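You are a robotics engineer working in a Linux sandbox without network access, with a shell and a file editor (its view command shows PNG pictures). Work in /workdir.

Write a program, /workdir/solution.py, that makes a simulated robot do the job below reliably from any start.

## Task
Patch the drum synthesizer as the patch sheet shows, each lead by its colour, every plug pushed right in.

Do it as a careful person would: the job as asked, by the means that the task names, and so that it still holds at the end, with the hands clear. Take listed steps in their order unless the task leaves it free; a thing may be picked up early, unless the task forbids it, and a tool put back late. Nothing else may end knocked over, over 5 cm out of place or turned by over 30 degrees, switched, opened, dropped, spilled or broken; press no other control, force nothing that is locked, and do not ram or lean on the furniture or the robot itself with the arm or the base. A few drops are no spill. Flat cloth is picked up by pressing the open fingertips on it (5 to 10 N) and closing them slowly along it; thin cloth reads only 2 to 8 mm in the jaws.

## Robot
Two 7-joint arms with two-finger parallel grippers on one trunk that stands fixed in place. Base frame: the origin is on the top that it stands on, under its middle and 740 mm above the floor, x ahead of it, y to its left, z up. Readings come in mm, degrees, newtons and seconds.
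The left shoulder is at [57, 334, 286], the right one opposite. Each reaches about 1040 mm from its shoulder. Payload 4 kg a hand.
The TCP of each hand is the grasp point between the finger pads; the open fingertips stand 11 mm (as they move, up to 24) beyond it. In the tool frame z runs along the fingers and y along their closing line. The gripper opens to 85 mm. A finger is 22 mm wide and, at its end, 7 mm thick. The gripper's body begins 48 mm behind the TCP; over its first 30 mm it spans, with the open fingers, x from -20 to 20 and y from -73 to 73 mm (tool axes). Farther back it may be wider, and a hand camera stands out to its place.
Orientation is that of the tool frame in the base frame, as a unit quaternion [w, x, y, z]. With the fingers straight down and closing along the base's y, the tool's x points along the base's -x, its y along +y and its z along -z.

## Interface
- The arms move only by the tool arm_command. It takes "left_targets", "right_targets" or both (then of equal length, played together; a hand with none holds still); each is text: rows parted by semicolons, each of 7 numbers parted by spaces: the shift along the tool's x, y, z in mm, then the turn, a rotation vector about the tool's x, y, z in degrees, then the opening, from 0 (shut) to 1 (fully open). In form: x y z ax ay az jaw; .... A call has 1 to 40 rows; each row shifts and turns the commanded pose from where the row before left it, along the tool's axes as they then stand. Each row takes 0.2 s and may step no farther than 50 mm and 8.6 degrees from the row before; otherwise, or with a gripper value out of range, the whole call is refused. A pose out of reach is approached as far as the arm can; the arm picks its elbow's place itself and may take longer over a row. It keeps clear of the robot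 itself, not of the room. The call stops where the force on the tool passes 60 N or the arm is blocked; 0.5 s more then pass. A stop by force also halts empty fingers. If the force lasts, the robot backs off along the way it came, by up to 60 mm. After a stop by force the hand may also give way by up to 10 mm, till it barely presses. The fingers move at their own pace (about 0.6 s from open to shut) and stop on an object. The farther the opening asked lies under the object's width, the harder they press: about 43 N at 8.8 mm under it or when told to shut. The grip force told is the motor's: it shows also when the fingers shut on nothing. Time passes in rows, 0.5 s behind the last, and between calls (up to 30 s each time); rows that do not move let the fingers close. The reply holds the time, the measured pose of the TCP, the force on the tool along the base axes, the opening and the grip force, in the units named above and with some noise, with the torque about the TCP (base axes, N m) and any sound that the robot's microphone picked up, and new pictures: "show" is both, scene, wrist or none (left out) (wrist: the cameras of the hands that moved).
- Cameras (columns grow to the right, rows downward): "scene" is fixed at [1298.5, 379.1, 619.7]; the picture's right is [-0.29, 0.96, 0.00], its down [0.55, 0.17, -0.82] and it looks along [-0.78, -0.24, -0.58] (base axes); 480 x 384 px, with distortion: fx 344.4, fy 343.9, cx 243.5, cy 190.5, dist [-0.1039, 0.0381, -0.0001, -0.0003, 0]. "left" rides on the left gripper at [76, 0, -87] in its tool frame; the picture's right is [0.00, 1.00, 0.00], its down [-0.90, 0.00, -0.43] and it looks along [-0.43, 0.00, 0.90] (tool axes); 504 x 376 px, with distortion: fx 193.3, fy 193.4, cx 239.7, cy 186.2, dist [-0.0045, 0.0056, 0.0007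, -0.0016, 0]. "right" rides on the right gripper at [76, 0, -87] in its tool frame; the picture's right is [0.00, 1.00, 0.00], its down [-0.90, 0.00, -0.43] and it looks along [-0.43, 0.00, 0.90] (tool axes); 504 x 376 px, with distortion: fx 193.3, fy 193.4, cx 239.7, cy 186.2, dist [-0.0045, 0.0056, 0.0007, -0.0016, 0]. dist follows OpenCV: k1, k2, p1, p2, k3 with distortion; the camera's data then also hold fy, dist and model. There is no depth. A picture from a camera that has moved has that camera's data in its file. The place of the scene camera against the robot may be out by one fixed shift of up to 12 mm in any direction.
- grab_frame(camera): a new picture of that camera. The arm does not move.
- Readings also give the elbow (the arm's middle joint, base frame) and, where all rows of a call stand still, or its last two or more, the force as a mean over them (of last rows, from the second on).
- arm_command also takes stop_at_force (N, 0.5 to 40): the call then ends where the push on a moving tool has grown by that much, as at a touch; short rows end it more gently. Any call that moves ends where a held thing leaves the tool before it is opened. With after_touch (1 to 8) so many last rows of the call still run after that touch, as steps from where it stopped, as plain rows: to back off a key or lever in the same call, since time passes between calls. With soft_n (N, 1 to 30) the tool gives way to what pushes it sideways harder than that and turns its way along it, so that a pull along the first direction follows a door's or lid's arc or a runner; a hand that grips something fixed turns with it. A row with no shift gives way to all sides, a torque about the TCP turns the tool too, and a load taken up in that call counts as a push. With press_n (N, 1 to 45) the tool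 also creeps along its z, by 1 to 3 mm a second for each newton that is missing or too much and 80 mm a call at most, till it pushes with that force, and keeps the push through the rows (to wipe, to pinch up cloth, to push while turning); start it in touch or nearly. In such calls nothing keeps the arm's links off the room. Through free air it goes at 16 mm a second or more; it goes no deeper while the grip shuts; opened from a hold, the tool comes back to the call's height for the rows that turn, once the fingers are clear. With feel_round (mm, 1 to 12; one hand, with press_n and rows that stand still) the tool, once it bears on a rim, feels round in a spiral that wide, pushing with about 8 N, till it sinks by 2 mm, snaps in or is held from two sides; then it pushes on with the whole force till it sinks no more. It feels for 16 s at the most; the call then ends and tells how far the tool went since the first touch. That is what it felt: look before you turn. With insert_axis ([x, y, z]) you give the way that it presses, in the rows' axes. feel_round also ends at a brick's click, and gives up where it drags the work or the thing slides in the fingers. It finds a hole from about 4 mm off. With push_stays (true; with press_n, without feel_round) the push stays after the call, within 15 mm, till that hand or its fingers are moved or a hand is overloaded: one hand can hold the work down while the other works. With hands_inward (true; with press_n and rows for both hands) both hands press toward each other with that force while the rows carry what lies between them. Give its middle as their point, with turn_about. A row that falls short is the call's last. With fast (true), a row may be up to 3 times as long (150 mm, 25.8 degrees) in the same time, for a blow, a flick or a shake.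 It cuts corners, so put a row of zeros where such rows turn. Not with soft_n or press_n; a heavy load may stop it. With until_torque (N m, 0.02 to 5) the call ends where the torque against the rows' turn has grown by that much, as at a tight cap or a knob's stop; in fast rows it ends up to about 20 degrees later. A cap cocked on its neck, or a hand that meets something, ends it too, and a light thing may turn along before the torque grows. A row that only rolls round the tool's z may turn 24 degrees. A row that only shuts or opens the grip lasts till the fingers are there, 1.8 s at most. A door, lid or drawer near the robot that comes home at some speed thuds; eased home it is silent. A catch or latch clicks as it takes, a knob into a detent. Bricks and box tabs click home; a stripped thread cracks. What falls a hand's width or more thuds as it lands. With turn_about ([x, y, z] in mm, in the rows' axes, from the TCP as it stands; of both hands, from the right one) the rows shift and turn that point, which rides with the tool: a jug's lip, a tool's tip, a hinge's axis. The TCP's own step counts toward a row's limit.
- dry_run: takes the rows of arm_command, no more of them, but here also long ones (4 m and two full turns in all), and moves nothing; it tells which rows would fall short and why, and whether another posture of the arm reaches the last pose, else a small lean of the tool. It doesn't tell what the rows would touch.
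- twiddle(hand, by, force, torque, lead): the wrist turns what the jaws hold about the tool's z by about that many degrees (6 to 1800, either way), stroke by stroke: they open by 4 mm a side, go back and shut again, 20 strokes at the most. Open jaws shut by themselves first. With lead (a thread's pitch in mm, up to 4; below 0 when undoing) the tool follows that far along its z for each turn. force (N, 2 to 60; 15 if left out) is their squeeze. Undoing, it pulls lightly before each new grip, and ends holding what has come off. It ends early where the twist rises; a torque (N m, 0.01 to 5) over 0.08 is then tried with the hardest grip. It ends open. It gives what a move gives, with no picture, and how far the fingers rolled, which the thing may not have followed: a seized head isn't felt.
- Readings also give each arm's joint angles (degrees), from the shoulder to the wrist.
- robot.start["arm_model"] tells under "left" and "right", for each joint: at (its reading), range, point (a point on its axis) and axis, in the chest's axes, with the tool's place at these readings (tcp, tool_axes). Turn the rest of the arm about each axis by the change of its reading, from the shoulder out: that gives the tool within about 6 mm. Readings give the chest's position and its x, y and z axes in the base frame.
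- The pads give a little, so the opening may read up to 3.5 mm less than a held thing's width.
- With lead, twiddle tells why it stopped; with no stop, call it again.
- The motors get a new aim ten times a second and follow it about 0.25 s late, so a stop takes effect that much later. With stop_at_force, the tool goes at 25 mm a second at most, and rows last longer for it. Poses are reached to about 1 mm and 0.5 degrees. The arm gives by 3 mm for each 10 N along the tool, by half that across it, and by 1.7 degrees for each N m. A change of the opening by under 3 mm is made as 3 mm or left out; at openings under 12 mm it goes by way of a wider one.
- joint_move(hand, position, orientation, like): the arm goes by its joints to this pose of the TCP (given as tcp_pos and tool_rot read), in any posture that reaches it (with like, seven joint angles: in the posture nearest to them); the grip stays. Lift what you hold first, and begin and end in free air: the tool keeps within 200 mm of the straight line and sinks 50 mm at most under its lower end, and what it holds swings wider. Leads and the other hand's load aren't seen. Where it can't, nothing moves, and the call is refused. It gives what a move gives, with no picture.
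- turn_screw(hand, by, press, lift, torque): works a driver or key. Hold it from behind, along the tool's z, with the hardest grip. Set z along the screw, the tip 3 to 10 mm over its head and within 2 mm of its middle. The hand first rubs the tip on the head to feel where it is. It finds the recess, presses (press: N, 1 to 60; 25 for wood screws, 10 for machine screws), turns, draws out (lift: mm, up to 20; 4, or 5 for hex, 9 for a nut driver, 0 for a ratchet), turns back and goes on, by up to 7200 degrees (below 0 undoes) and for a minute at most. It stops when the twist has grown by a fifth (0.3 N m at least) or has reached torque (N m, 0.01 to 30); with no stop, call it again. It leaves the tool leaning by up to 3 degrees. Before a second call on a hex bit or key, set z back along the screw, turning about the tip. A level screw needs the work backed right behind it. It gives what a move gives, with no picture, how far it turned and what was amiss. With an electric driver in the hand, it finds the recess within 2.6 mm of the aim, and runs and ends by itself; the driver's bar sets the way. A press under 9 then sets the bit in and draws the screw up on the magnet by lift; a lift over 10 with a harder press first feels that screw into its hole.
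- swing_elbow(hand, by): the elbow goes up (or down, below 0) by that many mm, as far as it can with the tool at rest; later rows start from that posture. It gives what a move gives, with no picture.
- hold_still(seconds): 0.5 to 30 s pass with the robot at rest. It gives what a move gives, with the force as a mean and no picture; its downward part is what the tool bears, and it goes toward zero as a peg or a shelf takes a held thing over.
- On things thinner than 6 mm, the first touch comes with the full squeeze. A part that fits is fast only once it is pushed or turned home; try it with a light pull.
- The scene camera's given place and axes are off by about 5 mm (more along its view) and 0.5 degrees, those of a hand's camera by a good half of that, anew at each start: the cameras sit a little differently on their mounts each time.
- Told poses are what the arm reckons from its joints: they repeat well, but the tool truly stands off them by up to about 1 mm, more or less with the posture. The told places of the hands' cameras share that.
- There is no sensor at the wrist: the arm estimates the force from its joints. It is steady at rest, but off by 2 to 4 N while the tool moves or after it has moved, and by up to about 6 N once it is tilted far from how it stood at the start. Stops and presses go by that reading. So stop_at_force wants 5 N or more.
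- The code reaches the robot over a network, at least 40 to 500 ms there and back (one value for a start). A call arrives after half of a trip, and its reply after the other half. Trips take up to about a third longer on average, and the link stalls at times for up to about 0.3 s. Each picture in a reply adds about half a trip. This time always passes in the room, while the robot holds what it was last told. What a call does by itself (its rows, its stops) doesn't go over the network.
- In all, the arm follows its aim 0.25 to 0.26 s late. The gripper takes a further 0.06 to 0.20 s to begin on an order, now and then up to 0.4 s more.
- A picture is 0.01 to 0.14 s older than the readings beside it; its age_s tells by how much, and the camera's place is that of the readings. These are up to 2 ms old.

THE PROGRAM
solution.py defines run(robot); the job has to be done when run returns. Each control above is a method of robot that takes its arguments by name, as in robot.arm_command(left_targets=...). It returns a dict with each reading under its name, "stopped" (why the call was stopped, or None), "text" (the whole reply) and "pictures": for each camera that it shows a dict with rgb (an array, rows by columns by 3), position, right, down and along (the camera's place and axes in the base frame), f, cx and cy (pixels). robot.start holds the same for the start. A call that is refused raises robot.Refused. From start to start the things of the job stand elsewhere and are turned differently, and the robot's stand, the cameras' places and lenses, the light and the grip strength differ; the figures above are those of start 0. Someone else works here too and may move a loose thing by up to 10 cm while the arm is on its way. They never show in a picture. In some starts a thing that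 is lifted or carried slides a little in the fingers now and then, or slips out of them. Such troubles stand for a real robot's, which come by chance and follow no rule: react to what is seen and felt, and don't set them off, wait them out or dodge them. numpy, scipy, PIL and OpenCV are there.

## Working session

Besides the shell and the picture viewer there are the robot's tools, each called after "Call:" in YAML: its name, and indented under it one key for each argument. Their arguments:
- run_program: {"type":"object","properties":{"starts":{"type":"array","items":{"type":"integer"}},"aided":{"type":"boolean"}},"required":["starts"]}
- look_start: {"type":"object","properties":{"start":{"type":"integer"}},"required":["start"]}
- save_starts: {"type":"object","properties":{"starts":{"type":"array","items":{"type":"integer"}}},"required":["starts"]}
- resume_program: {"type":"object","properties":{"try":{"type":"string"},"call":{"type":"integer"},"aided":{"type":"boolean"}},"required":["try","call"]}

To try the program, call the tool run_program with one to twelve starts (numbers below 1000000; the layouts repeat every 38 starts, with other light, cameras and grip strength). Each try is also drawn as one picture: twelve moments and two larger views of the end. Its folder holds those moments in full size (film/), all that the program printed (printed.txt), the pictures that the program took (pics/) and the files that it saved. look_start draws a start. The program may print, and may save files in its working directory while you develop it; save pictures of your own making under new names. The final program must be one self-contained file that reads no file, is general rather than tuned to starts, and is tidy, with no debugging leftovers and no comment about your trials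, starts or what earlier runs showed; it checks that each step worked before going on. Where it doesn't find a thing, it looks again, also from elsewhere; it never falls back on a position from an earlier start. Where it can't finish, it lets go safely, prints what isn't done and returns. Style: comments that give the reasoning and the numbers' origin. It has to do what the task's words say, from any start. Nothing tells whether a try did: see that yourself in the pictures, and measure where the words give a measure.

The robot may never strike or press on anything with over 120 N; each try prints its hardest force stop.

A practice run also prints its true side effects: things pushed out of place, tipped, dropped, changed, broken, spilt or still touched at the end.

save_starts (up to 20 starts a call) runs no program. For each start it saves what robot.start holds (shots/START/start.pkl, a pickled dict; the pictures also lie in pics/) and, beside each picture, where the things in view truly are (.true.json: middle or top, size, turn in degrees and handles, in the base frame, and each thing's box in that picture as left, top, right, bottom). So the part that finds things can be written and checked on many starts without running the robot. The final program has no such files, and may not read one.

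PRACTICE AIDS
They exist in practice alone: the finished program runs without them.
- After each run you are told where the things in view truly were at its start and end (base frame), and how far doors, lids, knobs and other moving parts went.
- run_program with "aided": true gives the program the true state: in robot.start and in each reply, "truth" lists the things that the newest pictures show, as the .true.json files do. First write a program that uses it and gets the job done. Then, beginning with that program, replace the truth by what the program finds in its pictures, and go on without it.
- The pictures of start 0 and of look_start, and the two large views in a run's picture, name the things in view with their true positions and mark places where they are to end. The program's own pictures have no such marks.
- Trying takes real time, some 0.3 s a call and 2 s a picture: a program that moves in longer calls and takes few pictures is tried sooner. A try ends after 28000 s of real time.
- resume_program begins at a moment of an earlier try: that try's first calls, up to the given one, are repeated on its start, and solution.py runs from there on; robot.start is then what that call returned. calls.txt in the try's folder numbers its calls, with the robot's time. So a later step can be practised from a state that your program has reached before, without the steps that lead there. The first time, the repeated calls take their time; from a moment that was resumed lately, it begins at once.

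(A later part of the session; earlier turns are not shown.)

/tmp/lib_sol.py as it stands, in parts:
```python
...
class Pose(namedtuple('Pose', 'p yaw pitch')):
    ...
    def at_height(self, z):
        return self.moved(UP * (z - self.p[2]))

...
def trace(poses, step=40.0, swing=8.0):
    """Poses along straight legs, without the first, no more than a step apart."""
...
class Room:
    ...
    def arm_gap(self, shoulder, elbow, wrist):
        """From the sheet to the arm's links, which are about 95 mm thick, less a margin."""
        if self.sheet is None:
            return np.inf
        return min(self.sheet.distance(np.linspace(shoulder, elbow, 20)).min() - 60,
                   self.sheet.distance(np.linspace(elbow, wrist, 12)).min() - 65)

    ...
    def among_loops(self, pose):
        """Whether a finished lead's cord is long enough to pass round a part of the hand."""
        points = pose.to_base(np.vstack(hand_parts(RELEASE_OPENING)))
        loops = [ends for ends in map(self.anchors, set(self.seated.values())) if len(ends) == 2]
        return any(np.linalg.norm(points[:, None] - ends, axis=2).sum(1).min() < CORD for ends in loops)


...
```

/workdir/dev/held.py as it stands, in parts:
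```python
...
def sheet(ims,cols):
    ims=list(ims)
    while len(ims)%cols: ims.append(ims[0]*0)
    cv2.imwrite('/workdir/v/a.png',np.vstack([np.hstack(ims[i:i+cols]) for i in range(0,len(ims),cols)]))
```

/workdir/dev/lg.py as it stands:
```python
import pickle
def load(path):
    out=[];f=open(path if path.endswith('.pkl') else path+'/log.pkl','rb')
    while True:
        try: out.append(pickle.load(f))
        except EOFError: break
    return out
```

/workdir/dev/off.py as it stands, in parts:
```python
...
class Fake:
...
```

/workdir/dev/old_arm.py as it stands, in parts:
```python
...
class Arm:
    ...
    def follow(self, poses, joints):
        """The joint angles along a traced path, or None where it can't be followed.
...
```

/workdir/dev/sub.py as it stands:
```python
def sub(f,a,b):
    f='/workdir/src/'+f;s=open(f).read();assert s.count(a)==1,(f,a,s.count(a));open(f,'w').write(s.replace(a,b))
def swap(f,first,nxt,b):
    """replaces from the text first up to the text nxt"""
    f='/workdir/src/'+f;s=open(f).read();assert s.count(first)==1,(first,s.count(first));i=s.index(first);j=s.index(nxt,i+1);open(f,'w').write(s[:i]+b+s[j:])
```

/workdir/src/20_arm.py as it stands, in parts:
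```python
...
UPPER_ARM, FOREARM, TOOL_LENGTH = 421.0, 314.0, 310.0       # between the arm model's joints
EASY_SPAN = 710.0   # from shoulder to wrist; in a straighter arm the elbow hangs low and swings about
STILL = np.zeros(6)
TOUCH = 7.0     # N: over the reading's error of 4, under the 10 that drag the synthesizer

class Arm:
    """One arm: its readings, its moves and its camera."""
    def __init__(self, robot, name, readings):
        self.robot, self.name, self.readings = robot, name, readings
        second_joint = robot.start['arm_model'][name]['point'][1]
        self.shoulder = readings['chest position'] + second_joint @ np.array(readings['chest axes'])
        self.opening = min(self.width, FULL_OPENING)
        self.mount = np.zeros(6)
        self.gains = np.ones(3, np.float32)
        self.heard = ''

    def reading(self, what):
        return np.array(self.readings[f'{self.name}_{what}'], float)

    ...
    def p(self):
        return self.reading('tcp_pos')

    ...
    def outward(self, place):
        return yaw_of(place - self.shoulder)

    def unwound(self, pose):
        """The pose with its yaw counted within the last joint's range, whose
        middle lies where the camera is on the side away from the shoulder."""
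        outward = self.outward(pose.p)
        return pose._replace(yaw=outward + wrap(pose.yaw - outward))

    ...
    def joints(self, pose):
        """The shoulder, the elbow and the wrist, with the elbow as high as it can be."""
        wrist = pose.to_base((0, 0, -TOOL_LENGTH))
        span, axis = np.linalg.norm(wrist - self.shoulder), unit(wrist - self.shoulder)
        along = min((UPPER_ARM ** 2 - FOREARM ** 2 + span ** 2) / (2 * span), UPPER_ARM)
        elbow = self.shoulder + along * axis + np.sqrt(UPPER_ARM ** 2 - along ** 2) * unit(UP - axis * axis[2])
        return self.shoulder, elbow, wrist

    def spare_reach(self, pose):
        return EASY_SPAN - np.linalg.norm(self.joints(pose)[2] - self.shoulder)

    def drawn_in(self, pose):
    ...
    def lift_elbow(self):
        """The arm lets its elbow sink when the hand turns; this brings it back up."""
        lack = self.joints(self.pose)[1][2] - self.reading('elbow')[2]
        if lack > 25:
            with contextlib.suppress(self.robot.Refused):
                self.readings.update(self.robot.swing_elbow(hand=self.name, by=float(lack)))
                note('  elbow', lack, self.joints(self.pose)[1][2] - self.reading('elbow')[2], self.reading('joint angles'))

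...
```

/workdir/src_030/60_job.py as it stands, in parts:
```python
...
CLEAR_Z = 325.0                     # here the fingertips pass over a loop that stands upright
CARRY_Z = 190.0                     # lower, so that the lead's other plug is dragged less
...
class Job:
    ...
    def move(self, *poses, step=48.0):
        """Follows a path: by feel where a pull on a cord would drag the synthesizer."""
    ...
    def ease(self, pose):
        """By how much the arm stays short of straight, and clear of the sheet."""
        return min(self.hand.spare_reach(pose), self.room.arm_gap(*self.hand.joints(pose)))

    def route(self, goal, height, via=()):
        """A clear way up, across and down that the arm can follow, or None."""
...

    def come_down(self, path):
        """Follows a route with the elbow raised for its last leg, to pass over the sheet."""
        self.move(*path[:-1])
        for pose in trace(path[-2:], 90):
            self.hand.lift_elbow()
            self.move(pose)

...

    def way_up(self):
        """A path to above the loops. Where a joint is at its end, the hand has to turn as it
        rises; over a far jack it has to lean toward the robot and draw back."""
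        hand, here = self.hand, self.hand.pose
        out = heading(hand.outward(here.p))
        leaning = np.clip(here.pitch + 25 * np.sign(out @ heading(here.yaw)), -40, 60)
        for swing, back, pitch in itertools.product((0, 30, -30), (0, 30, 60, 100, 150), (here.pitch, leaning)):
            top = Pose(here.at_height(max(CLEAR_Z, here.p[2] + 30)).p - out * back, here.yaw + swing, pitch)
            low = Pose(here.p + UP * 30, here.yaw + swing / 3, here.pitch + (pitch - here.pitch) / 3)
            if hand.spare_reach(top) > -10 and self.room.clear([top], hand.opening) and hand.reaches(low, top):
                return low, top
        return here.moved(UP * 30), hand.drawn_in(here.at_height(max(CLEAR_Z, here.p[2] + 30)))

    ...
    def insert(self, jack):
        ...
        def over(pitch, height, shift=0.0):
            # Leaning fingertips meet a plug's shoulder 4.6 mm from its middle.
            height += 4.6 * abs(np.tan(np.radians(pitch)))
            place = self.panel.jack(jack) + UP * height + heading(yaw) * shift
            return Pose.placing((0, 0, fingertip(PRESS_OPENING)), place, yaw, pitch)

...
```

```bash
cd /workdir && sed -n 421,830p src/60_job.py
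```

```text
            spot = Plug(np.r_[place[:2], room.ground(place) + RADIUS], axis)
            if (all(np.linalg.norm(spot.tail - anchor) < CORD - 70 for anchor in anchors)
                    and room.gap(np.linspace(spot.tip, spot.tail, 8)) > 20):
                spots.append(spot)
        near = np.array([self.hand.p, self.whereabouts[colour]])
        return sorted(spots, key=lambda spot: np.linalg.norm((spot.middle - near)[:, :2], axis=1).mean()
                      + 150 * self.tries_at(spot.middle))

    def lay_down(self):
        """Lays the held plug where it can be taken the right way, even if it slides back a little."""
        (colour, grasp), hand = self.holding, self.hand
        spots, snagged = self.free_spots(colour), []
        for (spare, lean), spot in itertools.product(((25, 53), (10, 48), (0, 44), (0, 0)), spots):
            if len(snagged) == 3 or any(np.linalg.norm(spot.middle - place) < 80 for place in snagged):
                continue
            recoiled = spot._replace(middle=spot.middle - spare * spot.axis)
            level = next(self.fitting([grasp._replace(skew=0)], spot, 0), None)
            if not (level and any(self.fitting([Grasp(lean)], recoiled, 0))):
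                continue
            pose = level.pose(spot)
            crossing = self.room.ground(np.linspace(hand.p, pose.p, 20)).max() == PANEL_Z
            height = max(hand.p[2], (CARRY_Z if crossing else 90) + 60 * len(snagged))
            # A plug that has turned in the fingers may stand out below them by most of its length.
            if path := self.route(pose.moved(UP * 55), height):
                note('  lay', self.panel.local(spot.middle), wrap(yaw_of(spot.axis) - self.front), spare)
                try:
                    self.come_down(path)
                except Snag:
                    snagged.append(spot.middle)
                    self.slacken(path)
                    continue
                hand.feel(pose, step=5)
                self.let_go()
                self.whereabouts[colour] = spot.middle
                return self.move(hand.pose.moved(UP * 60), step=20)
        # Where no place will do, it is lowered on the spot, so that it does not fall.
        way = trace([hand.pose, hand.pose.at_height(0)], 5)
        if way := list(itertools.takewhile(lambda pose: self.room.clear([pose], RELEASE_OPENING), way)):
            hand.feel(way[-1], step=5)
        self.whereabouts[colour] = hand.p
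        self.let_go()
        raise Trouble('there is no free place to lay the plug')

    # ----- plugging in -----

    def carry(self, jack, held, yaws):
        """Brings the held plug upright over its jack; gives the turn of the hand."""
        hand, place = self.hand, self.panel.jack(jack)
        anchors, snags = self.room.anchors(self.holding[0]), 0
        for yaw in yaws:
            goal = hand.unwound(upright(held, place + UP * HOVER, yaw))
            # Passing the lead's seated plug on the wrong side would wind the cord round the hand.
            ways = [[]]
            for anchor, sign in itertools.product(anchors, (1, -1)):
                aside = anchor + unit(np.cross(UP, goal.p - hand.p)) * sign * 70
                ways.append([Pose(aside, *np.mean([hand.pose[1:], goal[1:]], 0))])
            ways.sort(key=lambda via: sum(winding([hand.pose, *via, goal], anchor) > 200 for anchor in anchors))
            for height in (CARRY_Z, CARRY_Z + 60, CARRY_Z + 120):
                path = self.route(goal, height, ways[0])
                if snags > 4 or not (path and hand.reaches(*path, upright(held, place - UP * 40, yaw))):
                    break
                note('  carry', jack, yaw - hand.outward(place), height, len(ways[0]), [round(winding([hand.pose, *path], a)) for a in anchors])
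                try:
                    self.move(*path, step=30)
                    return yaw
                except Snag:
                    snags += 1
                    self.slacken(path)
        raise Trouble('there is no way to the jack')

    def aim(self, jack, held, yaw):
        """Sees the jack and the held plug from two heights; gives the plug in the tool frame,
        and whether the panel was found.

        Both are seen by the same camera, so that its errors cancel.
        """
        hand, (colour, grasp) = self.hand, self.holding
        views, found = [], False
        for height in (HOVER, HOVER / 2):
            if views:
                self.move(upright(held, self.panel.jack(jack) + UP * height, yaw), step=15)
            self.check_grip()
            view = hand.picture()
            found |= self.follow_panel(view, jack)
            views.append(view.in_tool(hand.p, hand.R))
            held = fit_held(views, colour, grasp.held())
            note('  held', colour, held.middle - grasp.held().middle, held.tip - grasp.held().tip, upright(held, UP, 0).pitch - grasp.lean + 90)
            entered = upright(held, self.panel.jack(jack) - UP * DETENT, yaw)
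            if self.room.gap(entered.to_base(hand_points(2 * RADIUS)), nudge=2 * RADIUS) < -2 or not hand.reaches(entered):
                raise Trouble('the plug has turned too far in the fingers')
        return held, found

    def sweep(self, pose):
        """Pushes cords off a jack with the pin, from a pose that has its tip just over the panel there.

        The pin first crosses the jack away from the camera, so that a cord which springs
        back lies on the side toward which the first combing goes. Then it circles the jack.
        """
        start = pose.moved(heading(pose.yaw) * RADIUS)
        circle = [pose.moved(heading(pose.yaw + angle) * 15) for angle in range(180, 541, 30)]
        self.move(start.moved(UP * 12), step=15)
        self.hand.feel(start, *circle, step=8, patience=1)
        self.hand.feel(pose, step=5)

    def enter(self, jack, held, yaw, shift):
        """Feels the pin into the jack; gives how deep it went, or None if it missed."""
        hand, place = self.hand, self.panel.jack(jack)
        pose = upright(held, place + UP * 2.5 + heading(yaw) * shift, yaw)
        self.sweep(pose)
        self.check_grip()
        for push in (ENTRY_PUSH, 1.5 * ENTRY_PUSH):
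            why = hand.call([STILL] * 2, press_n=push, feel_round=4, insert_axis=(-UP @ hand.R).tolist())
            depth, sank = (place - held.in_base(hand.p, hand.R).tip)[2], 'sank' in (why or '')
            note('  entry', jack, pose.pitch, held.in_base(hand.p, hand.R).tip - place, turn_between(pose.R, hand.R), hand.force, hand.width, hand.heard, (why or '')[30:70])
            # A pin in the jack stops at the spring or snaps past it. Where the plug folds up in
            # the fingers instead, the hand sinks farther, and in silence.
            deepest = PIN + 4 if 'snap' in hand.heard else DETENT + 8 if sank else 0
            if not self.gripping() or DETENT - 3 < depth < deepest:
                return min(depth, PIN)
            if not (sank and 6 < depth < DETENT):
                break
        if not hand.feel(pose.moved(UP * HOVER), step=8):
            return DETENT
        if depth > DETENT + 8:
            raise Trouble('the plug has folded up in the fingers')
        return None

    def insert(self, jack):
        colour, grasp = self.holding
        held, source = grasp.held(), self.hand.p
        yaws = self.yaws_for(held, jack, source)
        # The camera is least sure of the pin's place along its own line of sight.
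        for attempt, shift in enumerate((0, 0, 0, 2.5, -2.5)):
            yaw = self.carry(jack, held, yaws)
            with contextlib.suppress(Snag):
                held, found = self.aim(jack, held, yaw)
                # Where cords hide the jacks from two sides, the panel is taken to stand as before.
                if (found or attempt) and (depth := self.enter(jack, held, yaw, shift)) is not None:
                    self.let_go()
                    self.room.seated[jack], self.entry_yaws[jack] = colour, yaw
                    return self.push_home(jack, yaw, PIN - depth)
            yaws = sorted(self.yaws_for(held, jack, source), key=lambda other: abs(other - yaw) < 20)
        raise Trouble('the pin does not find the jack')

    # ----- pushing home -----

    def astride(self, jack, yaw, top, travel=0.0):
        """The poses with a fingertip on each side of a jack, as a function of their height over
        the panel and their shift along yaw. The hand leans only as much as the arm needs to
        reach up to the top and along the travel."""
        def over(pitch, height, shift=0.0):
            # Leaning fingertips meet a plug's shoulder 4.6 mm from its middle.
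            height += 4.6 * abs(np.tan(np.radians(pitch)))
            place = self.panel.jack(jack) + UP * height + heading(yaw) * shift
            return Pose.placing((0, 0, fingertip(PRESS_OPENING)), place, yaw, pitch)

        def merit(pitch):
            return min(-12, *[self.ease(over(pitch, top, shift)) for shift in (-travel, travel)]), -abs(pitch)

        return functools.partial(over, max(range(-20, 21, 2), key=merit))

    def height(self, over):
        """How high the fingertips are over the panel; over gives the poses astride a jack."""
        return self.hand.p[2] - over(0).p[2]

    def bear(self, force):
        """Changes the downward push to this force, and eases any that acts sideways."""
        hand = self.hand
        shift = (hand.force - UP * force) * GIVE
        hand.call([np.r_[shift @ hand.R / 3, 0, 0, 0]] * 3 + [STILL] * 2)

    def touch(self, over, proud, wait=0):
        """Sets the fingertips on the shoulder of a plug that is about so proud, after
        leaving it alone for some seconds; gives how proud it is."""
        hand = self.hand
        for spare in (5, 10, 16):
            hand.set_fingers(RELEASE_OPENING)
            hand.feel(over(BARREL + max(proud, 0) + spare))
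            hand.wait(wait if spare == 5 else 0)
            hand.set_fingers(PRESS_OPENING)
            # Fingers that stay wider apart have met the barrel or a cord.
            if hand.width < PRESS_OPENING + 2:
                hand.feel(over(BARREL - 7), step=2.5, patience=0)
                break
        note('  touch', self.height(over) - BARREL, spare, wait, hand.width, hand.force)
        return self.height(over) - BARREL

    def press(self, over):
        """Presses on the shoulder that the fingertips rest on; tells whether they did rest on one."""
        hand = self.hand
        if hand.width >= PRESS_OPENING + 2:
            return False
        # Shut on the relief, the fingertips cannot be wedged off the narrow shoulder.
        hand.set_fingers(0)
        if hand.width < 2 * RELIEF_RADIUS - 3:
            note('  no relief', hand.width)
            return False
        hand.call([STILL] * 7, press_n=HOME_PUSH, insert_axis=(-UP @ hand.R).tolist())
        note('  press', self.height(over) - BARREL, hand.width, (hand.p - over(0).p)[:2], hand.force, hand.heard)
        for _ in range(3):
            if self.height(over) > BARREL + 2.5 * PROUD:
                self.bear(HARDEST_PUSH)
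                note('  boost', self.height(over) - BARREL, hand.width, hand.force, hand.heard, hand.readings['stopped'])
        self.bear(3)
        return True

    def comb(self, over, sign):
        """Sweeps the fingers along the panel past a plug, to push out a cord that lies under it."""
        hand, landings = self.hand, []
        hand.feel(over(BARREL + 10))
        # Fingers that come down on a cord would pass over the next one, so they try elsewhere.
        for start in (20, 13, 32, 42):
            hand.feel(over(self.height(over), -sign * start))
            hand.feel(over(-3, -sign * start), step=5)
            landings.append((max(self.height(over), 0), start))
            if landings[-1][0] < 2:
                break
            hand.feel(over(landings[-1][0] + 8, -sign * start))
        level, start = min(landings)
        if level < 12:
            # On the panel the fingertips are eased off; a cord that they stand on they drag along.
            level += 1.5 if level < 2 else 0
            hand.feel(over(self.height(over), -sign * start), over(level, -sign * start), step=5)
            hand.feel(over(min(level, 4), sign * 14), step=3)
        note('  comb', sign, level, start, hand.force, landings)
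        hand.feel(over(self.height(over)), over(BARREL + 10))

    def push_home(self, jack, yaw, proud):
        """Presses an entered plug right in, combing in one direction after another if it stays proud.

        A cord that the hand or the pin has pushed aside leans on the pin, and the barrel
        takes it down. So such a cord mostly lies ahead of the hand, and seldom behind it.
        """
        hand, misses = self.hand, 0
        inward = np.sign(wrap(hand.outward(self.panel.jack(jack)) - yaw))
        # Plugs that are right in feel alike to 0.5 mm, though all may be a millimetre off.
        usual = np.median(list(self.home.values()) or 0.5)
        rounds = (0, 0), (0, -1), (90, -1), (90, 1), (0, 1), (45, -1), (45, 1), (135, 1), (135, -1)
        for count, (swing, sign) in enumerate(rounds):
            tolerance, travel = min(0.9 + 0.15 * count, 1.8), 42 * abs(sign)
            over = self.astride(jack, yaw + inward * swing, BARREL + 12, travel)
            if not hand.reaches(over(BARREL + 12), over(0, -travel), over(0, travel)):
                continue
            if sign and not misses and proud < 3 * PROUD:
                self.comb(over, sign)
            proud = self.touch(over, proud)
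            # A cord under the barrel is pressed flat, but lifts it again: mostly within seconds.
            if proud > -5 and self.press(over):
                proud = self.touch(over, self.height(over) - BARREL, wait=12)
                if 0.4 < proud - usual < tolerance:
                    proud = self.touch(over, proud, wait=60)
            hand.set_fingers(RELEASE_OPENING)
            misses, proud = (misses + 1, 0) if proud <= -5 else (0, min(proud, PIN - DETENT))
            if not misses and proud - usual < tolerance:
                self.home[jack] = proud
            if jack in self.home or misses == 2:
                break
        hand.feel(self.astride(jack, yaw, BARREL + 15)(BARREL + 15))
        self.withdraw()
        # Either the plug has come out, or the synthesizer has shifted.
        if misses:
            self.inspect(jack)

    def unseat(self, jack):
        self.whereabouts[self.room.seated.pop(jack)] = self.panel.middle
        self.home.pop(jack, None)

    def push_again(self, jack):
        """Returns to a plug from above, turned as when it was entered if that can be."""
        self.hand.opening = RELEASE_OPENING
        for yaw in self.entry_yaws[jack] + np.array([0, 180, 45, -45, 90, -90]):
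            if path := self.empty_route(self.astride(jack, yaw, BARREL + 70)(BARREL + 70)):
                self.come_down(path)
                return self.push_home(jack, yaw, 2 * PROUD)
        raise Trouble('there is no way to the plug')

    def inspect(self, missed=None):
        """Sees from several sides how high the plugs stand, for a cord may since have lifted one,
        and whether there is one in the jack where the fingers missed it."""
        room, views, rises = self.room, [], np.arange(-1, 9.1, 0.5)
        self.hand.wait(60)
        for bearing in self.panel.yaw + np.array([210, 170, 70, 30]):
            # From here the plugs are seen about 45 degrees from above, and the hand is beside the loops.
            place = self.panel.middle + heading(bearing) * 190 + UP * 185
            with contextlib.suppress(Trouble):
                if view := self.look_from(*[(place, bearing + 180 + swing, 48) for swing in (0, -30, 30, -45, 45)]):
                    views.append(view)
        if not any(map(self.follow_panel, views)):
            raise Trouble('the jacks are hidden')
        sightings = [(view, jacks) for view in views if (jacks := spot_jacks(view, self.panel, 4))]
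        room.panel = adjust(self.panel, sightings)[0]
        for jack, colour in list(room.seated.items()):
            plugs = Plug(room.standing(jack).middle + np.outer(rises, UP), np.tile(-UP, (len(rises), 1)))
            score = sum(Outlines(view, plug_layers(view, colour), plugs).standing() for view in views)
            note('  inspect', jack, len(views), rises[score.argmax()], score[rises >= PROUD + 1].max() - score[rises < PROUD].max(), score.max(), sum(jack in jacks for _, jacks in sightings))
            # A plug in its jack scores over 0.3 a view. Any one sign that it is gone may deceive.
            signs = [jack in jacks for _, jacks in sightings] + [jack == missed, score.max() < 0.3 * len(views)]
            if sum(signs) >= 2:
                self.unseat(jack)
            # Cords that cross a plug can make it seem proud by up to 0.06 of the score.
            elif score[rises >= PROUD + 1].max() > score[rises < PROUD].max() + 0.1:
                self.home.pop(jack, None)

    # ----- the whole -----

    def colour_of(self, jack):
        return next(colour for colour, jacks in self.patch.items() if jack in jacks)

    def plug_one(self, colour):
        """Brings one plug of a lead a step nearer to its jack."""
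        # The nearer plug goes first, to the nearer jack, so that the other is dragged least. But a hand's
        # width off the board the table may end, and the unbending cord would swing the outer plug over its edge.
        plugs = sorted(self.find(colour), key=lambda plug: np.linalg.norm(plug.middle - self.panel.middle))
        if box_distance(self.room.board.local(plugs[-1].middle), *BOARD) > 125:
            plugs.reverse()
        self.room.lying[colour], self.whereabouts[colour] = plugs, plugs[-1].middle
        jack = min(self.open_jacks(colour), key=lambda jack: np.linalg.norm(self.panel.jack(jack) - plugs[0].middle))
        plug, direct, grasp, path = self.plan(plugs, jack)
        if self.take(colour, plug, grasp, path) > 4 and direct:
            self.insert(jack)
        else:
            self.lay_down()

    def recover(self):
        """Leaves the hand empty, clear of everything, and the arm in an easy posture."""
        hand = self.hand
        if self.holding:
            try:
                self.check_grip()
                self.lay_down()
            except (Trouble, self.robot.Refused):
                note('  recover', _why())
                self.let_go()
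        # A move by the joints strays from the straight way, so it begins as high as can be, and never in a cord.
        with contextlib.suppress(Trouble, self.robot.Refused):
            self.withdraw()
            if hand.reaches(hand.pose.at_height(HIGH_Z)):
                self.move(hand.pose.at_height(HIGH_Z))
        if not hand.stopped_by_force:
            note('  unfold from', hand.p, hand.reading('joint angles'))
            hand.unfold(Pose(self.panel.place(50, 60, HIGH_Z), self.front, 15))
            note('  unfolded', hand.p, hand.reading('joint angles'))

    def attempt(self, step, *arguments):
        """Tells whether a step got through; if not, the hand is made ready for the next."""
        try:
            if self.hand.contorted:
                self.recover()
            step(*arguments)
            return True
        except (Trouble, self.robot.Refused):
            note('TROUBLE', *arguments, _why())
            self.recover()
            return False

    def next_colour(self):
        """A lead that is begun is finished first. Those on the board come before those on the table."""
        def order(colour):
            u = self.panel.local(self.whereabouts.get(colour, self.panel.place(1000, 0)))[0]
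            return self.setbacks[colour] // 5, len(self.open_jacks(colour)), u > 0, abs(u)

        todo = [colour for colour in self.patch if self.open_jacks(colour) and self.setbacks[colour] < 10]
        return min(todo, key=order, default=None)

    def prepare(self):
        self.survey()
        self.take_stock()

    def work(self):
        for _ in range(5):
            while colour := self.next_colour():
                before = len(self.room.seated)
                self.attempt(self.plug_one, colour)
                if len(self.room.seated) > before:
                    self.tried.clear()
                else:
                    self.setbacks[colour] += 1
            seen = self.attempt(self.inspect)
            doubtful = [jack for jack in self.room.seated if jack not in self.home]
            if seen and not doubtful and not self.next_colour():
                break
            for jack in doubtful:
                self.attempt(self.push_again, jack)
        self.recover()

    def shortfalls(self):
        return [f'the {colour} plug in module {jack[0] + 1}, jack {jack[1] + 1} is '
                + ('not right in' if jack in self.room.seated else 'missing')
                for colour, jacks in self.patch.items() for jack in jacks if jack not in self.home]


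def run(robot):
    job = Job(robot)
    try:
        job.prepare()
    except (Trouble, robot.Refused) as trouble:
        print(f'Nothing is patched: {trouble}.')
        return
    job.work()
    shortfalls = job.shortfalls()
    print(f'Not done: {"; ".join(shortfalls)}.' if shortfalls else 'Every lead is patched.')
```

```bash
cd /workdir && cat dev/armgap.py && cat dev/sub.py && cat b.sh fin.sh && cd dev && python armgap.py 030 2>&1 | tail -40
```

```text
from off import *
import os
for run in sorted(os.listdir('/workdir/runs')):
    if not run.startswith(sys.argv[1]) or not os.path.exists(f'/workdir/runs/{run}/states.txt'): continue
    L=load('/workdir/runs/'+run);rd=dict(L[0][2]);a=Arm(Fake(L[0][2]),'left',rd);d=states(run)[0][2]
    room=Room(Panel(*d['panel']));room.sheet=Sheet(*d['sheet']);G=[];lim=[];prev=None
    for i,(n,k,r) in enumerate(L):
        if n in('dry_run','grab_frame') or 'refused' in r: continue
        rd.update(r);s,e,w=a.joints(a.pose);E=a.reading('elbow');J=a.reading('joint angles')
        G.append((round(room.arm_gap(s,E,w)),i,round(e[2]-E[2]),round(room.arm_gap(s,e,w))))
        if abs(J[4])>165 or J[5]<0: lim.append(i)
    G.sort();out=[]
    for g in G:
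        if g[0]<15 and all(abs(g[1]-o[1])>12 for o in out): out.append(g)
    print(run,out,'J5/6',[i for k,i in enumerate(lim) if k==0 or i-lim[k-1]>10])
def sub(f,a,b):
    f='/workdir/src/'+f;s=open(f).read();assert s.count(a)==1,(f,a,s.count(a));open(f,'w').write(s.replace(a,b))
def swap(f,first,nxt,b):
    """replaces from the text first up to the text nxt"""
    f='/workdir/src/'+f;s=open(f).read();assert s.count(first)==1,(first,s.count(first));i=s.index(first);j=s.index(nxt,i+1);open(f,'w').write(s[:i]+b+s[j:])
#!/bin/bash
# b.sh extra-files...: builds solution.py
cd /workdir; cat src/*.py "$@" > solution.py; python -m py_compile solution.py
#!/bin/bash
# builds the final solution.py: the sources without their notes
cd /workdir; cat src/*.py | grep -v -E '^\s*note\(' > solution.py; python -m py_compile solution.py; grep -n -E 'note\(|_why' solution.py; awk 'length>120{print FILENAME": "FNR": "length}' solution.py
030_start60 [(-8, 791, 187, 49), (7, 681, 77, 7)] J5/6 [39, 84, 145, 283, 396, 675]
030_start61 [(-9, 789, 13, -1), (3, 311, 31, 8), (7, 150, 6, 10), (8, 756, 9, 15), (9, 43, 12, 12), (10, 425, 7, 10), (14, 166, 88, 35)] J5/6 [39, 85, 146, 306, 421, 554, 691]
030_start62 [(13, 44, 14, 15)] J5/6 [40, 104, 168, 344, 454, 617, 640, 664]
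030_start65 [(-12, 597, 155, 46)] J5/6 [40, 86, 153, 265, 402, 593]
030_start67 [(-4, 781, 9, 1), (5, 863, 3, 6), (13, 749, 8, 19)] J5/6 [40, 86, 151, 288, 411]
030_start68 [(-11, 783, 186, 61), (-7, 523, 4, 2)] J5/6 [40, 83, 144, 252, 384]
030_start70 [(12, 594, 93, 12)] J5/6 [40, 85, 144, 284, 401, 572]
030_start71 [(-6, 201, 239, 53), (3, 682, 12, 9), (12, 439, 21, 22), (14, 546, 9, 13), (14, 573, 4, 14)] J5/6 [40, 87, 145, 194, 213, 238, 261, 323, 404, 464, 485, 731, 827]
030_start85 [(-6, 773, 17, 2), (0, 822, 15, 4), (14, 450, 19, 20)] J5/6 [40, 82, 141, 262, 372]
030_start92 [(-3, 749, 7, 3), (4, 490, 2, 5), (13, 719, 4, 18)] J5/6 [40, 86, 148, 262, 370]
030_start96 [(7, 580, 112, 14)] J5/6 [40, 83, 145, 256, 366, 575, 638]
```

```bash
cd /workdir && ls; ls runs 2>/dev/null | tail -30; cat dev/rec.py dev/mkstate.py dev/lim.py dev/off.py
```

```text
__pycache__
b.sh
dev
fin.sh
mont.py
pics
runs
shots
solution.py
src
src_018
src_022
src_024
src_025
src_030
src_old1
start0
t1.py
t2.py
t3.py
t4.py
t5.py
tr.py
v
024_start7
024_start8
025_start47
025_start49
025_start50
025_start51
025_start53
025_start54
025_start55
025_start56
025_start57
025_start58
025_start59
025_start63
026_start56
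027_start56
028_start56
029_start56
030_start60
030_start61
030_start62
030_start64
030_start65
030_start67
030_start68
030_start70
030_start71
030_start85
030_start92
030_start96


import pickle as _pk, time as _tm, traceback as _tb, base64 as _b64, zlib as _zl
_R=[None]
def note(*a):
    def f(x):
        if isinstance(x,(float,np.floating)): return '%.2f'%x
        return str(x).replace('array','').replace('\n',' ').replace('np.float64','')
    r=_R[0];print('#%d %.0fs'%(r.n,r.t) if r else '',*[f(x) for x in a],flush=True)
def _why():
    import sys;return sys.exc_info()[1]
class _Rec:
    def __init__(s,robot):
        s._r=robot;s.start=robot.start;s.Refused=robot.Refused;s._f=open('log.pkl','wb');s._put('start',{},robot.start);s.n=0;s.t=0;_R[0]=s
    def _put(s,n,k,r): _pk.dump((n,k,r),s._f);s._f.flush()
    def __getattr__(s,n):
        f=getattr(s._r,n)
        def g(**k):
            s.n+=1
            try: r=f(**k)
            except s.Refused as e: s._put(n,k,{'refused':str(e)});raise
            s.t=r.get('time',s.t);s._put(n,k,r);return r
        return g
def _pan(p): return (p.origin.tolist(),float(p.yaw))
def _dump(j):
    r=j.room
    return dict(panel=_pan(r.panel),board=_pan(r.board),sheet=(r.sheet.origin.tolist(),float(r.sheet.yaw),float(r.sheet.lean)),seated=dict(r.seated),
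      lying={c:[(p.middle.tolist(),p.axis.tolist()) for p in P] for c,P in r.lying.items()},tried=[(a.tolist(),b) for a,b in j.tried],
      patch=j.patch,where={c:p.tolist() for c,p in j.whereabouts.items()},setbacks=dict(j.setbacks),yaws={k:float(v) for k,v in j.entry_yaws.items()},home={k:float(v) for k,v in j.home.items()},
      arms=[(a.name,a.mount.tolist(),a.gains.tolist(),float(a.opening)) for a in (j.hand,j.idle)])
def _load(j,d):
    r=j.room=Room(Panel(*d['panel']));r.board=Panel(*d['board']);r.sheet=Sheet(*d['sheet']);r.seated=d['seated']
    r.lying={c:[Plug(np.array(a),np.array(b)) for a,b in P] for c,P in d['lying'].items()};j.tried=[(np.array(a),b) for a,b in d.get('tried',[])]
    j.patch=d['patch'];j.entry_yaws=d.get('yaws',{k:-140.0 for k in d['seated']});j.whereabouts={c:np.array(p) for c,p in d['where'].items()};j.setbacks.update(d.get('setbacks',{}));j.home=d['home'] if isinstance(d['home'],dict) else {k:-1.0 for k in d['home']}
    for a,(n,m,g,o) in zip((j.hand,j.idle),d['arms']): a.mount=np.array(m);a.gains=np.array(g,np.float32);a.opening=o
_STATE=None
_plug_one=Job.plug_one
def _po(j,colour):
    open('states.txt','a').write('%d %s %r\n'%(_R[0].n,colour,_dump(j)));note('=== step',colour)
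    return _plug_one(j,colour)
Job.plug_one=_po
_inspect=Job.inspect
def _in(j,*a):
    open('states.txt','a').write('%d %s %r\n'%(_R[0].n,'inspect',_dump(j)));note('=== inspect')
    return _inspect(j,*a)
Job.inspect=_in
_prep=Job.prepare
Job.prepare=lambda j:_load(j,_STATE) if _STATE else _prep(j)
_run=run
def run(robot):
    np.set_printoptions(precision=1,suppress=True,linewidth=250)
    import sys,io
    out=sys.stdout;sys.stdout=open('notes.txt','w')
    t=_tm.time();c=_tm.process_time()
    try: _run(_Rec(robot))
    except SystemExit: pass
    except Exception: print(_tb.format_exc())
    finally:
        sys.stdout.close();sys.stdout=out;lines=open('notes.txt').read().splitlines()
        print(sum('TROUBLE' in l for l in lines),'troubles;',' / '.join(l for l in lines if not l.startswith('#'))[-400:],'; real %.0f cpu %.0f'%(_tm.time()-t,_tm.process_time()-c))
import sys
# mkstate.py run call -> /tmp/state.py with the state saved at that call
for l in open(f'/workdir/runs/{sys.argv[1]}/states.txt'):
    if l.split(' ',1)[0]==sys.argv[2]: open('/tmp/state.py','w').write('_STATE='+l.split(' ',2)[2]);print('ok',l.split(' ',2)[1]);break
else: print('no such state')
_nc=Job.next_colour
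Job.next_colour=lambda j:_nc(j) if len(j.room.seated)<2 and sum(j.setbacks.values())<2 else None
"""offline helpers"""
import sys,glob,pickle,json,numpy as np
sys.path.insert(0,'/workdir/dev')
from lg import load
src=''.join(open(f).read() for f in sorted(glob.glob('/workdir/src/*.py')))
open('/tmp/lib_sol.py','w').write(src)
exec(compile(src,'/tmp/lib_sol.py','exec'))
def note(*a): pass
np.set_printoptions(precision=1,suppress=True,linewidth=200)
class Fake:
    class Refused(Exception): pass
    def __init__(s,start): s.start=start
def shot(n): return pickle.load(open(f'/workdir/shots/{n}/start.pkl','rb'))
def states(run): return [(int(l.split(' ',2)[0]),l.split(' ',2)[1],eval(l.split(' ',2)[2])) for l in open(f'/workdir/runs/{run}/states.txt')]
def views_of(run):
    """start, {call: view}, room; calibrated as the run was"""
    L=load('/workdir/runs/'+run);rd=dict(L[0][2]);arms={n:Arm(Fake(L[0][2]),n,rd) for n in ('left','right')};out={}
    d=states(run)[0][2];cal={n:(np.array(g,np.float32),np.array(m)) for n,m,g,o in d['arms']}
    for i,(n,k,r) in enumerate(L):
        if n=='dry_run' or 'refused' in r: continue
        rd.update(r)
        if n=='grab_frame':
            c=k['camera'];v=View(c,r['pictures'][c],*cal.get(c,()));v.call=i;v.truth=r.get('truth');v.rd=dict(rd)
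            if c in arms: v.hide(arms[c].parts()[:-1])
            out[i]=v
    room=Room(Panel(*d['panel']));room.sheet=Sheet(*d['sheet'])
    return L[0][2],out,room
def notes(run): return open(f'/workdir/runs/{run}/notes.txt').read().splitlines()
```

```bash
cd /workdir && for r in runs/030_*; do echo "== $r"; grep -h -E 'TROUBLE|unfold from|recover|hooked|follow failed' $r/notes.txt | cut -c1-150; done
```

```text
== runs/030_start60
#133 234s   unfold from [578.5 201.6 399.7] [  34.6   37.6   55.2   45.6  148.3 -108.   -52.1]
#190 350s   unfold from [611.3 167.6 399.9] [  29.3   44.4   53.    29.4  142.1 -114.4  -57. ]
#722 1477s   unfold from [499.9 122.6 400.3] [   2.2   30.4  -47.2   57.2 -157.6 -100.1   24.3]
#860 1843s   unfold from [527.3 307.2 400.3] [126.  -18.  147.1  90.  -39.5  77.6  99. ]
#873 1876s   unfold from [647.1 314.2 325. ] [-12.4  50.2 -12.3  30.8 -12.8 107.7 107.5]
== runs/030_start61
#134 245s   unfold from [580.2 211.1 399.1] [  33.6   36.7   53.5   46.6  149.7 -106.7  -52.5]
#214 416s   unfold from [613.2 178.8 400.4] [  28.2   44.    52.3   30.3  142.6 -113.9  -56.7]
#351 712s   unfold from [572.8 139.1 399.9] [  38.4   38.9   52.2   41.6  148.3 -108.8  -38.9]
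#850 1897s   unfold from [516.8 314.5 399.8] [133.  -33.9 141.8  68.7 -25.9  98.2 106. ]
#863 1932s   unfold from [642.6 325.1 325. ] [-11.4  48.6  -2.9  33.2 -19.9 107.5 110.5]
== runs/030_start62
#650 1325s   unfold from [809.8 350.9 399.7] [   8.1   39.1   -4.9   50.  -141.4  -61.6  124.7]
#861 1902s   unfold from [529.1 315.7 400. ] [125.7 -17.5 148.3  90.5 -40.3  77.   99. ]
#874 1936s   unfold from [649.3 326.5 325.3] [ -7.8  49.5  10.5  31.2 -29.6 109.7 112.4]
== runs/030_start64
== runs/030_start65
#141 296s   unfold from [572.5 175.7 400.4] [  37.8   38.3   57.7   45.   146.3 -108.8  -51.6]
#315 642s TROUBLE yellow left hand out of reach, approached as far as the arm can: row 1 (row 1: joint 4 at its end (1 is at the shoulder); short by 5
#319 644s   unfold from [313.7  11.  399.3] [ -29.    35.6 -128.9  115.2   65.3   69.9  -67.7]
#329 662s TROUBLE yellow left hand out of reach, approached as far as the arm can: row 1 (row 1: joint 4 at its end (1 is at the shoulder); short by 5
#333 664s   unfold from [313.2  11.9 398.9] [ -29.5   35.5 -129.1  115.3   65.    69.6  -67.4]
#366 726s   follow failed
#599 1226s TROUBLE red the hand did not get down
#604 1238s   unfold from [703.7 357.9 400.4] [  40.1   17.1   42.8  103.6 -125.3   -8.8  108.3]
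#693 1432s TROUBLE white no plug can be taken
#696 1439s   unfold from [546.1 198.  325.5] [ 26.   41.6  15.1  45.8   0.6 109.7  33.2]
#709 1462s TROUBLE white no plug can be taken
#712 1469s   unfold from [546.8 200.3 325.5] [ 20.3  41.4   1.3  45.6   7.9 109.9  28.4]
#725 1491s TROUBLE white no plug can be taken
#728 1498s   unfold from [547.7 201.3 324.6] [ 20.2  42.    0.8  44.8   8.6 110.6  28.8]
#741 1520s TROUBLE white no plug can be taken
#744 1527s   unfold from [546.2 200.8 324.9] [ 20.3  41.8   0.7  45.1   8.8 110.5  28.4]
#757 1549s TROUBLE white no plug can be taken
#760 1556s   unfold from [548.5 200.3 324.7] [ 20.3  42.    1.3  44.7   8.2 110.5  28.6]
#773 1579s TROUBLE white no plug can be taken
#776 1586s   unfold from [547.4 199.1 324.7] [ 20.5  41.9   1.2  44.8   8.3 110.5  28.7]
#789 1608s TROUBLE white no plug can be taken
#792 1615s   unfold from [548.  199.6 324.1] [ 20.5  41.8   1.2  45.2   8.4 110.1  28.6]
#805 1638s TROUBLE white no plug can be taken
#808 1645s   unfold from [546.1 198.8 325.1] [ 20.5  41.5   1.2  45.4   8.2 110.2  28.5]
#821 1667s TROUBLE white no plug can be taken
#824 1674s   unfold from [547.7 198.7 325. ] [ 20.4  41.8   1.   45.    8.4 110.3  28.2]
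#837 1697s TROUBLE white no plug can be taken
#840 1704s   unfold from [546.4 199.1 324.2] [ 20.6  41.9   1.1  45.    8.6 110.6  28.4]
#868 1824s   unfold from [515.3 281.1 399.6] [128.  -14.4 148.5  94.2 -42.2  75.9  99.7]
#881 1857s   unfold from [636.5 288.7 325.5] [-20.   57.7 -18.3  30.2 -30.2 112.2 106.8]
== runs/030_start67
#885 2224s   unfold from [552.1 335.1 400.4] [126.5 -23.7 146.3  82.7 -36.   79.5  97.3]
#899 2259s   unfold from [679.5 340.6 399.6] [-25.3  46.4  -8.9  38.5 -41.6  98.8  90.7]
== runs/030_start68
#132 234s   unfold from [568.7 179.8 399.2] [  38.7   37.8   58.7   46.8  146.8 -108.2  -50.8]
#320 627s   follow failed
#858 1858s   unfold from [503.9 282.6 399.8] [115.5 -13.1 134.8  97.5 -40.4  72.6  96.6]
#921 2077s   unfold from [504.6 283.  399.6] [124.  -11.4 146.5  97.9 -43.7  74.5 100.2]
#935 2114s   unfold from [625.1 297.1 399.3] [-24.7  60.6 -62.8  19.3   3.3 117.8  88.6]
== runs/030_start70
#132 277s   unfold from [586.2 200.5 399.5] [  33.4   38.6   55.2   43.5  147.  -108.7  -52.6]
#189 404s   unfold from [618.6 168.7 400.7] [  27.1   45.4   50.6   26.1  142.3 -115.3  -58.4]
#618 1495s   unfold from [505.5 120.5 400.2] [   2.8   31.4  -47.2   55.6 -157.  -100.8   24.6]
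#759 1906s   unfold from [528.7 305.1 400.3] [127.  -17.3 148.4  90.6 -40.3  76.9  99.1]
#772 1944s   unfold from [648.5 313.3 325.3] [ -9.9  49.9  -3.   30.5 -19.4 108.6 109.2]
== runs/030_start71
#133 242s   unfold from [589.2 214.6 400.1] [  32.2   38.9   56.1   43.1  146.8 -109.1  -52.5]
#201 368s TROUBLE yellow something holds the hand back
#206 374s   unfold from [442.1 -69.  398.2] [ -20.6   64.6 -102.2   83.8   26.5   55.9   44.5]
#250 434s TROUBLE yellow the plug is not in the fingers
#254 438s   unfold from [448.  -83.2 399.3] [ 32.6  35.9 -21.5  42.3   2.2  98.3  62.7]
#311 554s   unfold from [631.  254.  400.2] [  19.1   44.5   49.3   28.1  144.1 -114.6  -42.6]
#372 674s TROUBLE purple left hand out of reach, approached as far as the arm can: row 1 (row 1: joint 4 at its end (1 is at the shoulder); short by 3
#376 677s   unfold from [310.5   1.4 399.6] [ -22.4   36.7 -127.9  115.3   69.3   74.4  -73.8]
#386 694s TROUBLE purple left hand out of reach, approached as far as the arm can: row 1 (row 1: joint 4 at its end (1 is at the shoulder); short by 3
#390 697s   unfold from [311.    1.6 399.1] [ -22.2   37.  -128.   115.5   69.6   74.6  -73.8]
#451 821s   unfold from [728.3 158.6 398.5] [  26.    56.4   60.8    2.5  144.3 -108.7  -53. ]
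#468 855s TROUBLE red there is no room for the hand
#473 866s   unfold from [637.6 392.3 401.1] [-49.7  13.6 -28.3 106.9 105.1 -34.4 -78.9]
#528 974s   unfold from [553.  174.6 400.1] [  40.    34.    52.4   50.9  152.8 -104.9  -37.5]
#779 1536s   unfold from [623.8 180.6 399.8] [  25.    45.7   48.6   25.   143.3 -115.5  -44.5]
#879 1746s   follow failed
#882 1749s   follow failed
#941 1935s   unfold from [528.4 315.3 399.8] [124.5 -16.5 146.9  91.5 -40.   75.6  97.7]
#954 1969s   unfold from [647.6 329.9 325.3] [-12.   48.8  -5.   32.7 -17.8 106.7 107.7]
== runs/030_start85
#276 633s   follow failed
#610 1425s   follow failed
#716 1654s TROUBLE white the plug is not in the fingers
#721 1668s   unfold from [727.4 344.5 399.3] [ 15.8  41.   15.7  37.8  15.   85.8 -57.5]
#844 2072s   unfold from [563.5 326.3 400.4] [129.6 -24.3 148.   81.2 -36.2  79.   96.3]
#858 2110s   unfold from [691.  330.1 399.6] [-24.7  48.8 -13.   34.2 -38.5  99.2  87.9]
== runs/030_start92
#136 256s   unfold from [591.9 224.  400.1] [  30.5   38.8   54.5   42.8  147.4 -109.   -53.1]
#193 372s   unfold from [625.2 191.7 399.7] [  24.7   45.9   51.8   25.3  141.2 -115.9  -58.8]
#425 836s TROUBLE purple left hand out of reach, approached as far as the arm can: row 3 (row 3: joint 6 at its end (1 is at the shoulder); short by 4
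#429 839s   unfold from [486.1  21.  399.4] [34.5 25.5 -1.4 57.  -0.3 91.2  9.5]
#485 936s   follow failed
#813 1703s   unfold from [532.2 329.1 400.4] [123.  -19.6 145.1  88.3 -37.9  77.8  98.1]
#827 1740s   unfold from [653.2 339.4 325.3] [-12.1  52.3  -2.1  25.7 -20.7 111.6 109.7]
== runs/030_start96
#133 284s   unfold from [583.1 189.2 399.3] [  34.8   38.9   56.    43.2  146.6 -109.1  -52.4]
#623 1468s   unfold from [501.9 113.3 399.3] [   3.9   30.9  -46.3   56.2 -157.6 -100.1   25. ]
#828 2078s   unfold from [528.4 298.9 400.2] [127.8 -17.9 147.9  89.9 -39.7  77.5  99.1]
#841 2116s   unfold from [648.9 301.7 325. ] [ -5.8  50.2   8.9  29.9 -28.5 110.4 112.7]
```

```bash
cd /workdir && cat > /tmp/e1.py <<'EOF'
import sys; sys.path.insert(0,'/workdir/dev')
from sub import *
# reach: not too folded either
sub('20_arm.py','''EASY_SPAN = 710.0   # from shoulder to wrist; in a straighter arm the elbow hangs low and swings about
''','''EASY_SPAN = 710.0   # from shoulder to wrist; in a straighter arm the elbow hangs low and swings about
LEAST_SPAN = 340.0  # a little nearer, the elbow is bent to its end
''')
sub('20_arm.py','''    def spare_reach(self, pose):
        return EASY_SPAN - np.linalg.norm(self.joints(pose)[2] - self.shoulder)
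''','''    def span(self, pose):
        return np.linalg.norm(self.joints(pose)[2] - self.shoulder)

    def spare_reach(self, pose):
        return EASY_SPAN - self.span(pose)
''')
sub('60_job.py','''        """By how much the arm stays short of straight, and clear of the sheet."""
        return min(self.hand.spare_reach(pose), self.room.arm_gap(*self.hand.joints(pose)))
''','''        """By how much the arm stays short of straight and of folded, and clear of the sheet."""
        hand = self.hand
        return min(hand.spare_reach(pose), hand.span(pose) - LEAST_SPAN, self.room.arm_gap(*hand.joints(pose)))
''')
swap('60_job.py','    def come_down(self, path):','    def way_up(self):','''    def follow(self, path):
        """Follows a route piece by piece with the elbow raised, to pass over the sheet."""
        hand = self.hand
        for pose in trace([hand.pose, *path], 110, 35):
            hand.lift_elbow()
            self.move(pose)

    def empty_route(self, goal):
        """An empty hand goes over the loops rather than through them. It points down while
        it turns past straight ahead, for in line with the forearm the wrist would flip over."""
        hand = self.hand
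        middle = trace([hand.pose, hand.unwound(goal)])[2:-2]
        crossing = any(self.room.among_loops(pose.at_height(max(pose.p[2], CARRY_Z))) for pose in middle)
        ahead = [pose._replace(pitch=20) for pose in middle
                 if pose.pitch > 20 and abs(pose.yaw - hand.outward(pose.p)) < 5]
        ways = itertools.product([CLEAR_Z] * crossing + [CARRY_Z - 40], [ahead[:1]] * bool(ahead) + [[]])
        return next(filter(None, (self.route(goal, *way) for way in ways)), None)

''')
s=open('/workdir/src/60_job.py').read().replace('self.come_down(','self.follow(');open('/workdir/src/60_job.py','w').write(s)
EOF
python /tmp/e1.py; grep -n "follow" src/60_job.py; cd dev; python - <<'EOF'
from off import *
for run,calls in (('030_start65',(312,313,314,315)),('030_start71',(370,371,372))):
    L=load('/workdir/runs/'+run);rd=dict(L[0][2]);a=Arm(Fake(L[0][2]),'left',rd)
    for i,(n,k,r) in enumerate(L):
        if n in('dry_run','grab_frame') or 'refused' in r: continue
        rd.update(r)
        if i in calls: print(run,i,a.span(a.pose),a.reading('joint angles'),a.pose)
print(L[0][2]['arm_model']['left']['range'])
# least span in all runs
import os
for run in sorted(os.listdir('/workdir/runs')):
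    if not run.startswith('030'): continue
    L=load('/workdir/runs/'+run);rd=dict(L[0][2]);a=Arm(Fake(L[0][2]),'left',rd);S=[]
    for i,(n,k,r) in enumerate(L):
        if n in('dry_run','grab_frame') or 'refused' in r: continue
        rd.update(r);S.append((round(a.span(a.pose)),i,round(a.reading('joint angles')[3])))
    print(run,sorted(S)[:6])
EOF
```

```text
68:        """A clear way up, across and down that the arm can follow, or None."""
77:    def follow(self, path):
131:                self.follow(path)
204:    def follow_panel(self, view, target=None):
224:                note('  follow', len(jacks), target in jacks, self.room.board.local(panel.middle)[:2] - DRAWING_MIDDLE, panel.yaw - self.room.board.yaw, miss)
228:        note('  follow failed')
376:        self.follow(path)
453:                    self.follow(path)
510:            found |= self.follow_panel(view, jack)
699:                self.follow(path)
714:        if not any(map(self.follow_panel, views)):
030_start65 313 238.9466644058049 [   0.3   43.4  -86.2  145.   111.1   61.  -116.6] Pose(p=array([314.7,  11.4, 175.3]), yaw=np.float64(-45.957529488780835), pitch=np.float64(42.17737983698291))
030_start65 314 239.52179194705866 [   0.2   43.4  -86.2  145.   111.    60.9 -116.5] Pose(p=array([314.8,  11.3, 175.2]), yaw=np.float64(-45.97353420006334), pitch=np.float64(42.07892145494157))
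030_start65 315 239.44927640794916 [   0.2   43.4  -86.2  145.   111.    61.  -116.5] Pose(p=array([314.8,  11.4, 175.2]), yaw=np.float64(-45.973534200063334), pitch=np.float64(42.07892145494157))
030_start71 370 239.80736560955407 [   5.6   45.5  -85.9  144.9  110.9   67.1 -120.3] Pose(p=array([311.5,   1.8, 174.8]), yaw=np.float64(-44.496437333339664), pitch=np.float64(43.234719404706354))
030_start71 371 240.092060076053 [   5.5   45.5  -85.9  144.8  110.9   67.1 -120.3] Pose(p=array([311.7,   1.8, 174.7]), yaw=np.float64(-44.357510447237786), pitch=np.float64(43.21163305187081))
030_start71 372 240.04977166763865 [   5.5   45.5  -85.9  144.8  110.9   67.1 -120.3] Pose(p=array([311.6,   1.8, 174.7]), yaw=np.float64(-44.35751044723778), pitch=np.float64(43.21163305187081))
[[-175.0, 175.0], [-126.0, 126.0], [-175.0, 175.0], [2.0, 145.0], [-175.0, 175.0], [-117.0, 117.0], [-175.0, 175.0]]
030_start60 [(277, 154, 140), (278, 146, 140), (278, 151, 140), (279, 145, 140), (283, 290, 139), (285, 148, 139)]
030_start61 [(265, 155, 142), (266, 146, 142), (267, 152, 142), (270, 147, 141), (271, 313, 141), (271, 630, 140)]
030_start62 [(271, 169, 139), (272, 168, 138), (272, 175, 138), (272, 178, 138), (273, 170, 138), (280, 40, 138)]
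030_start64 [(480, 15, 99), (480, 16, 99), (487, 0, 99), (541, 4, 87), (542, 1, 87), (542, 2, 87)]
030_start65 [(239, 313, 145), (239, 315, 145), (239, 327, 145), (240, 314, 145), (240, 328, 145), (240, 329, 145)]
030_start67 [(270, 621, 140), (273, 622, 140), (286, 158, 137), (287, 153, 137), (288, 152, 137), (288, 294, 138)]
030_start68 [(311, 145, 134), (311, 150, 134), (314, 252, 134), (314, 253, 133), (314, 254, 133), (314, 259, 133)]
030_start70 [(277, 145, 140), (280, 146, 139), (280, 151, 139), (281, 144, 139), (286, 148, 138), (286, 290, 138)]
030_start71 [(238, 384, 145), (238, 386, 145), (239, 385, 145), (239, 398, 145), (240, 370, 145), (240, 371, 145)]
030_start85 [(275, 577, 138), (276, 548, 138), (276, 576, 138), (278, 549, 138), (288, 263, 136), (290, 268, 136)]
030_start92 [(273, 148, 141), (276, 149, 140), (276, 154, 140), (278, 268, 140), (279, 263, 140), (282, 262, 139)]
030_start96 [(287, 146, 138), (287, 147, 138), (288, 152, 138), (291, 46, 137), (291, 145, 137), (291, 149, 137)]
```

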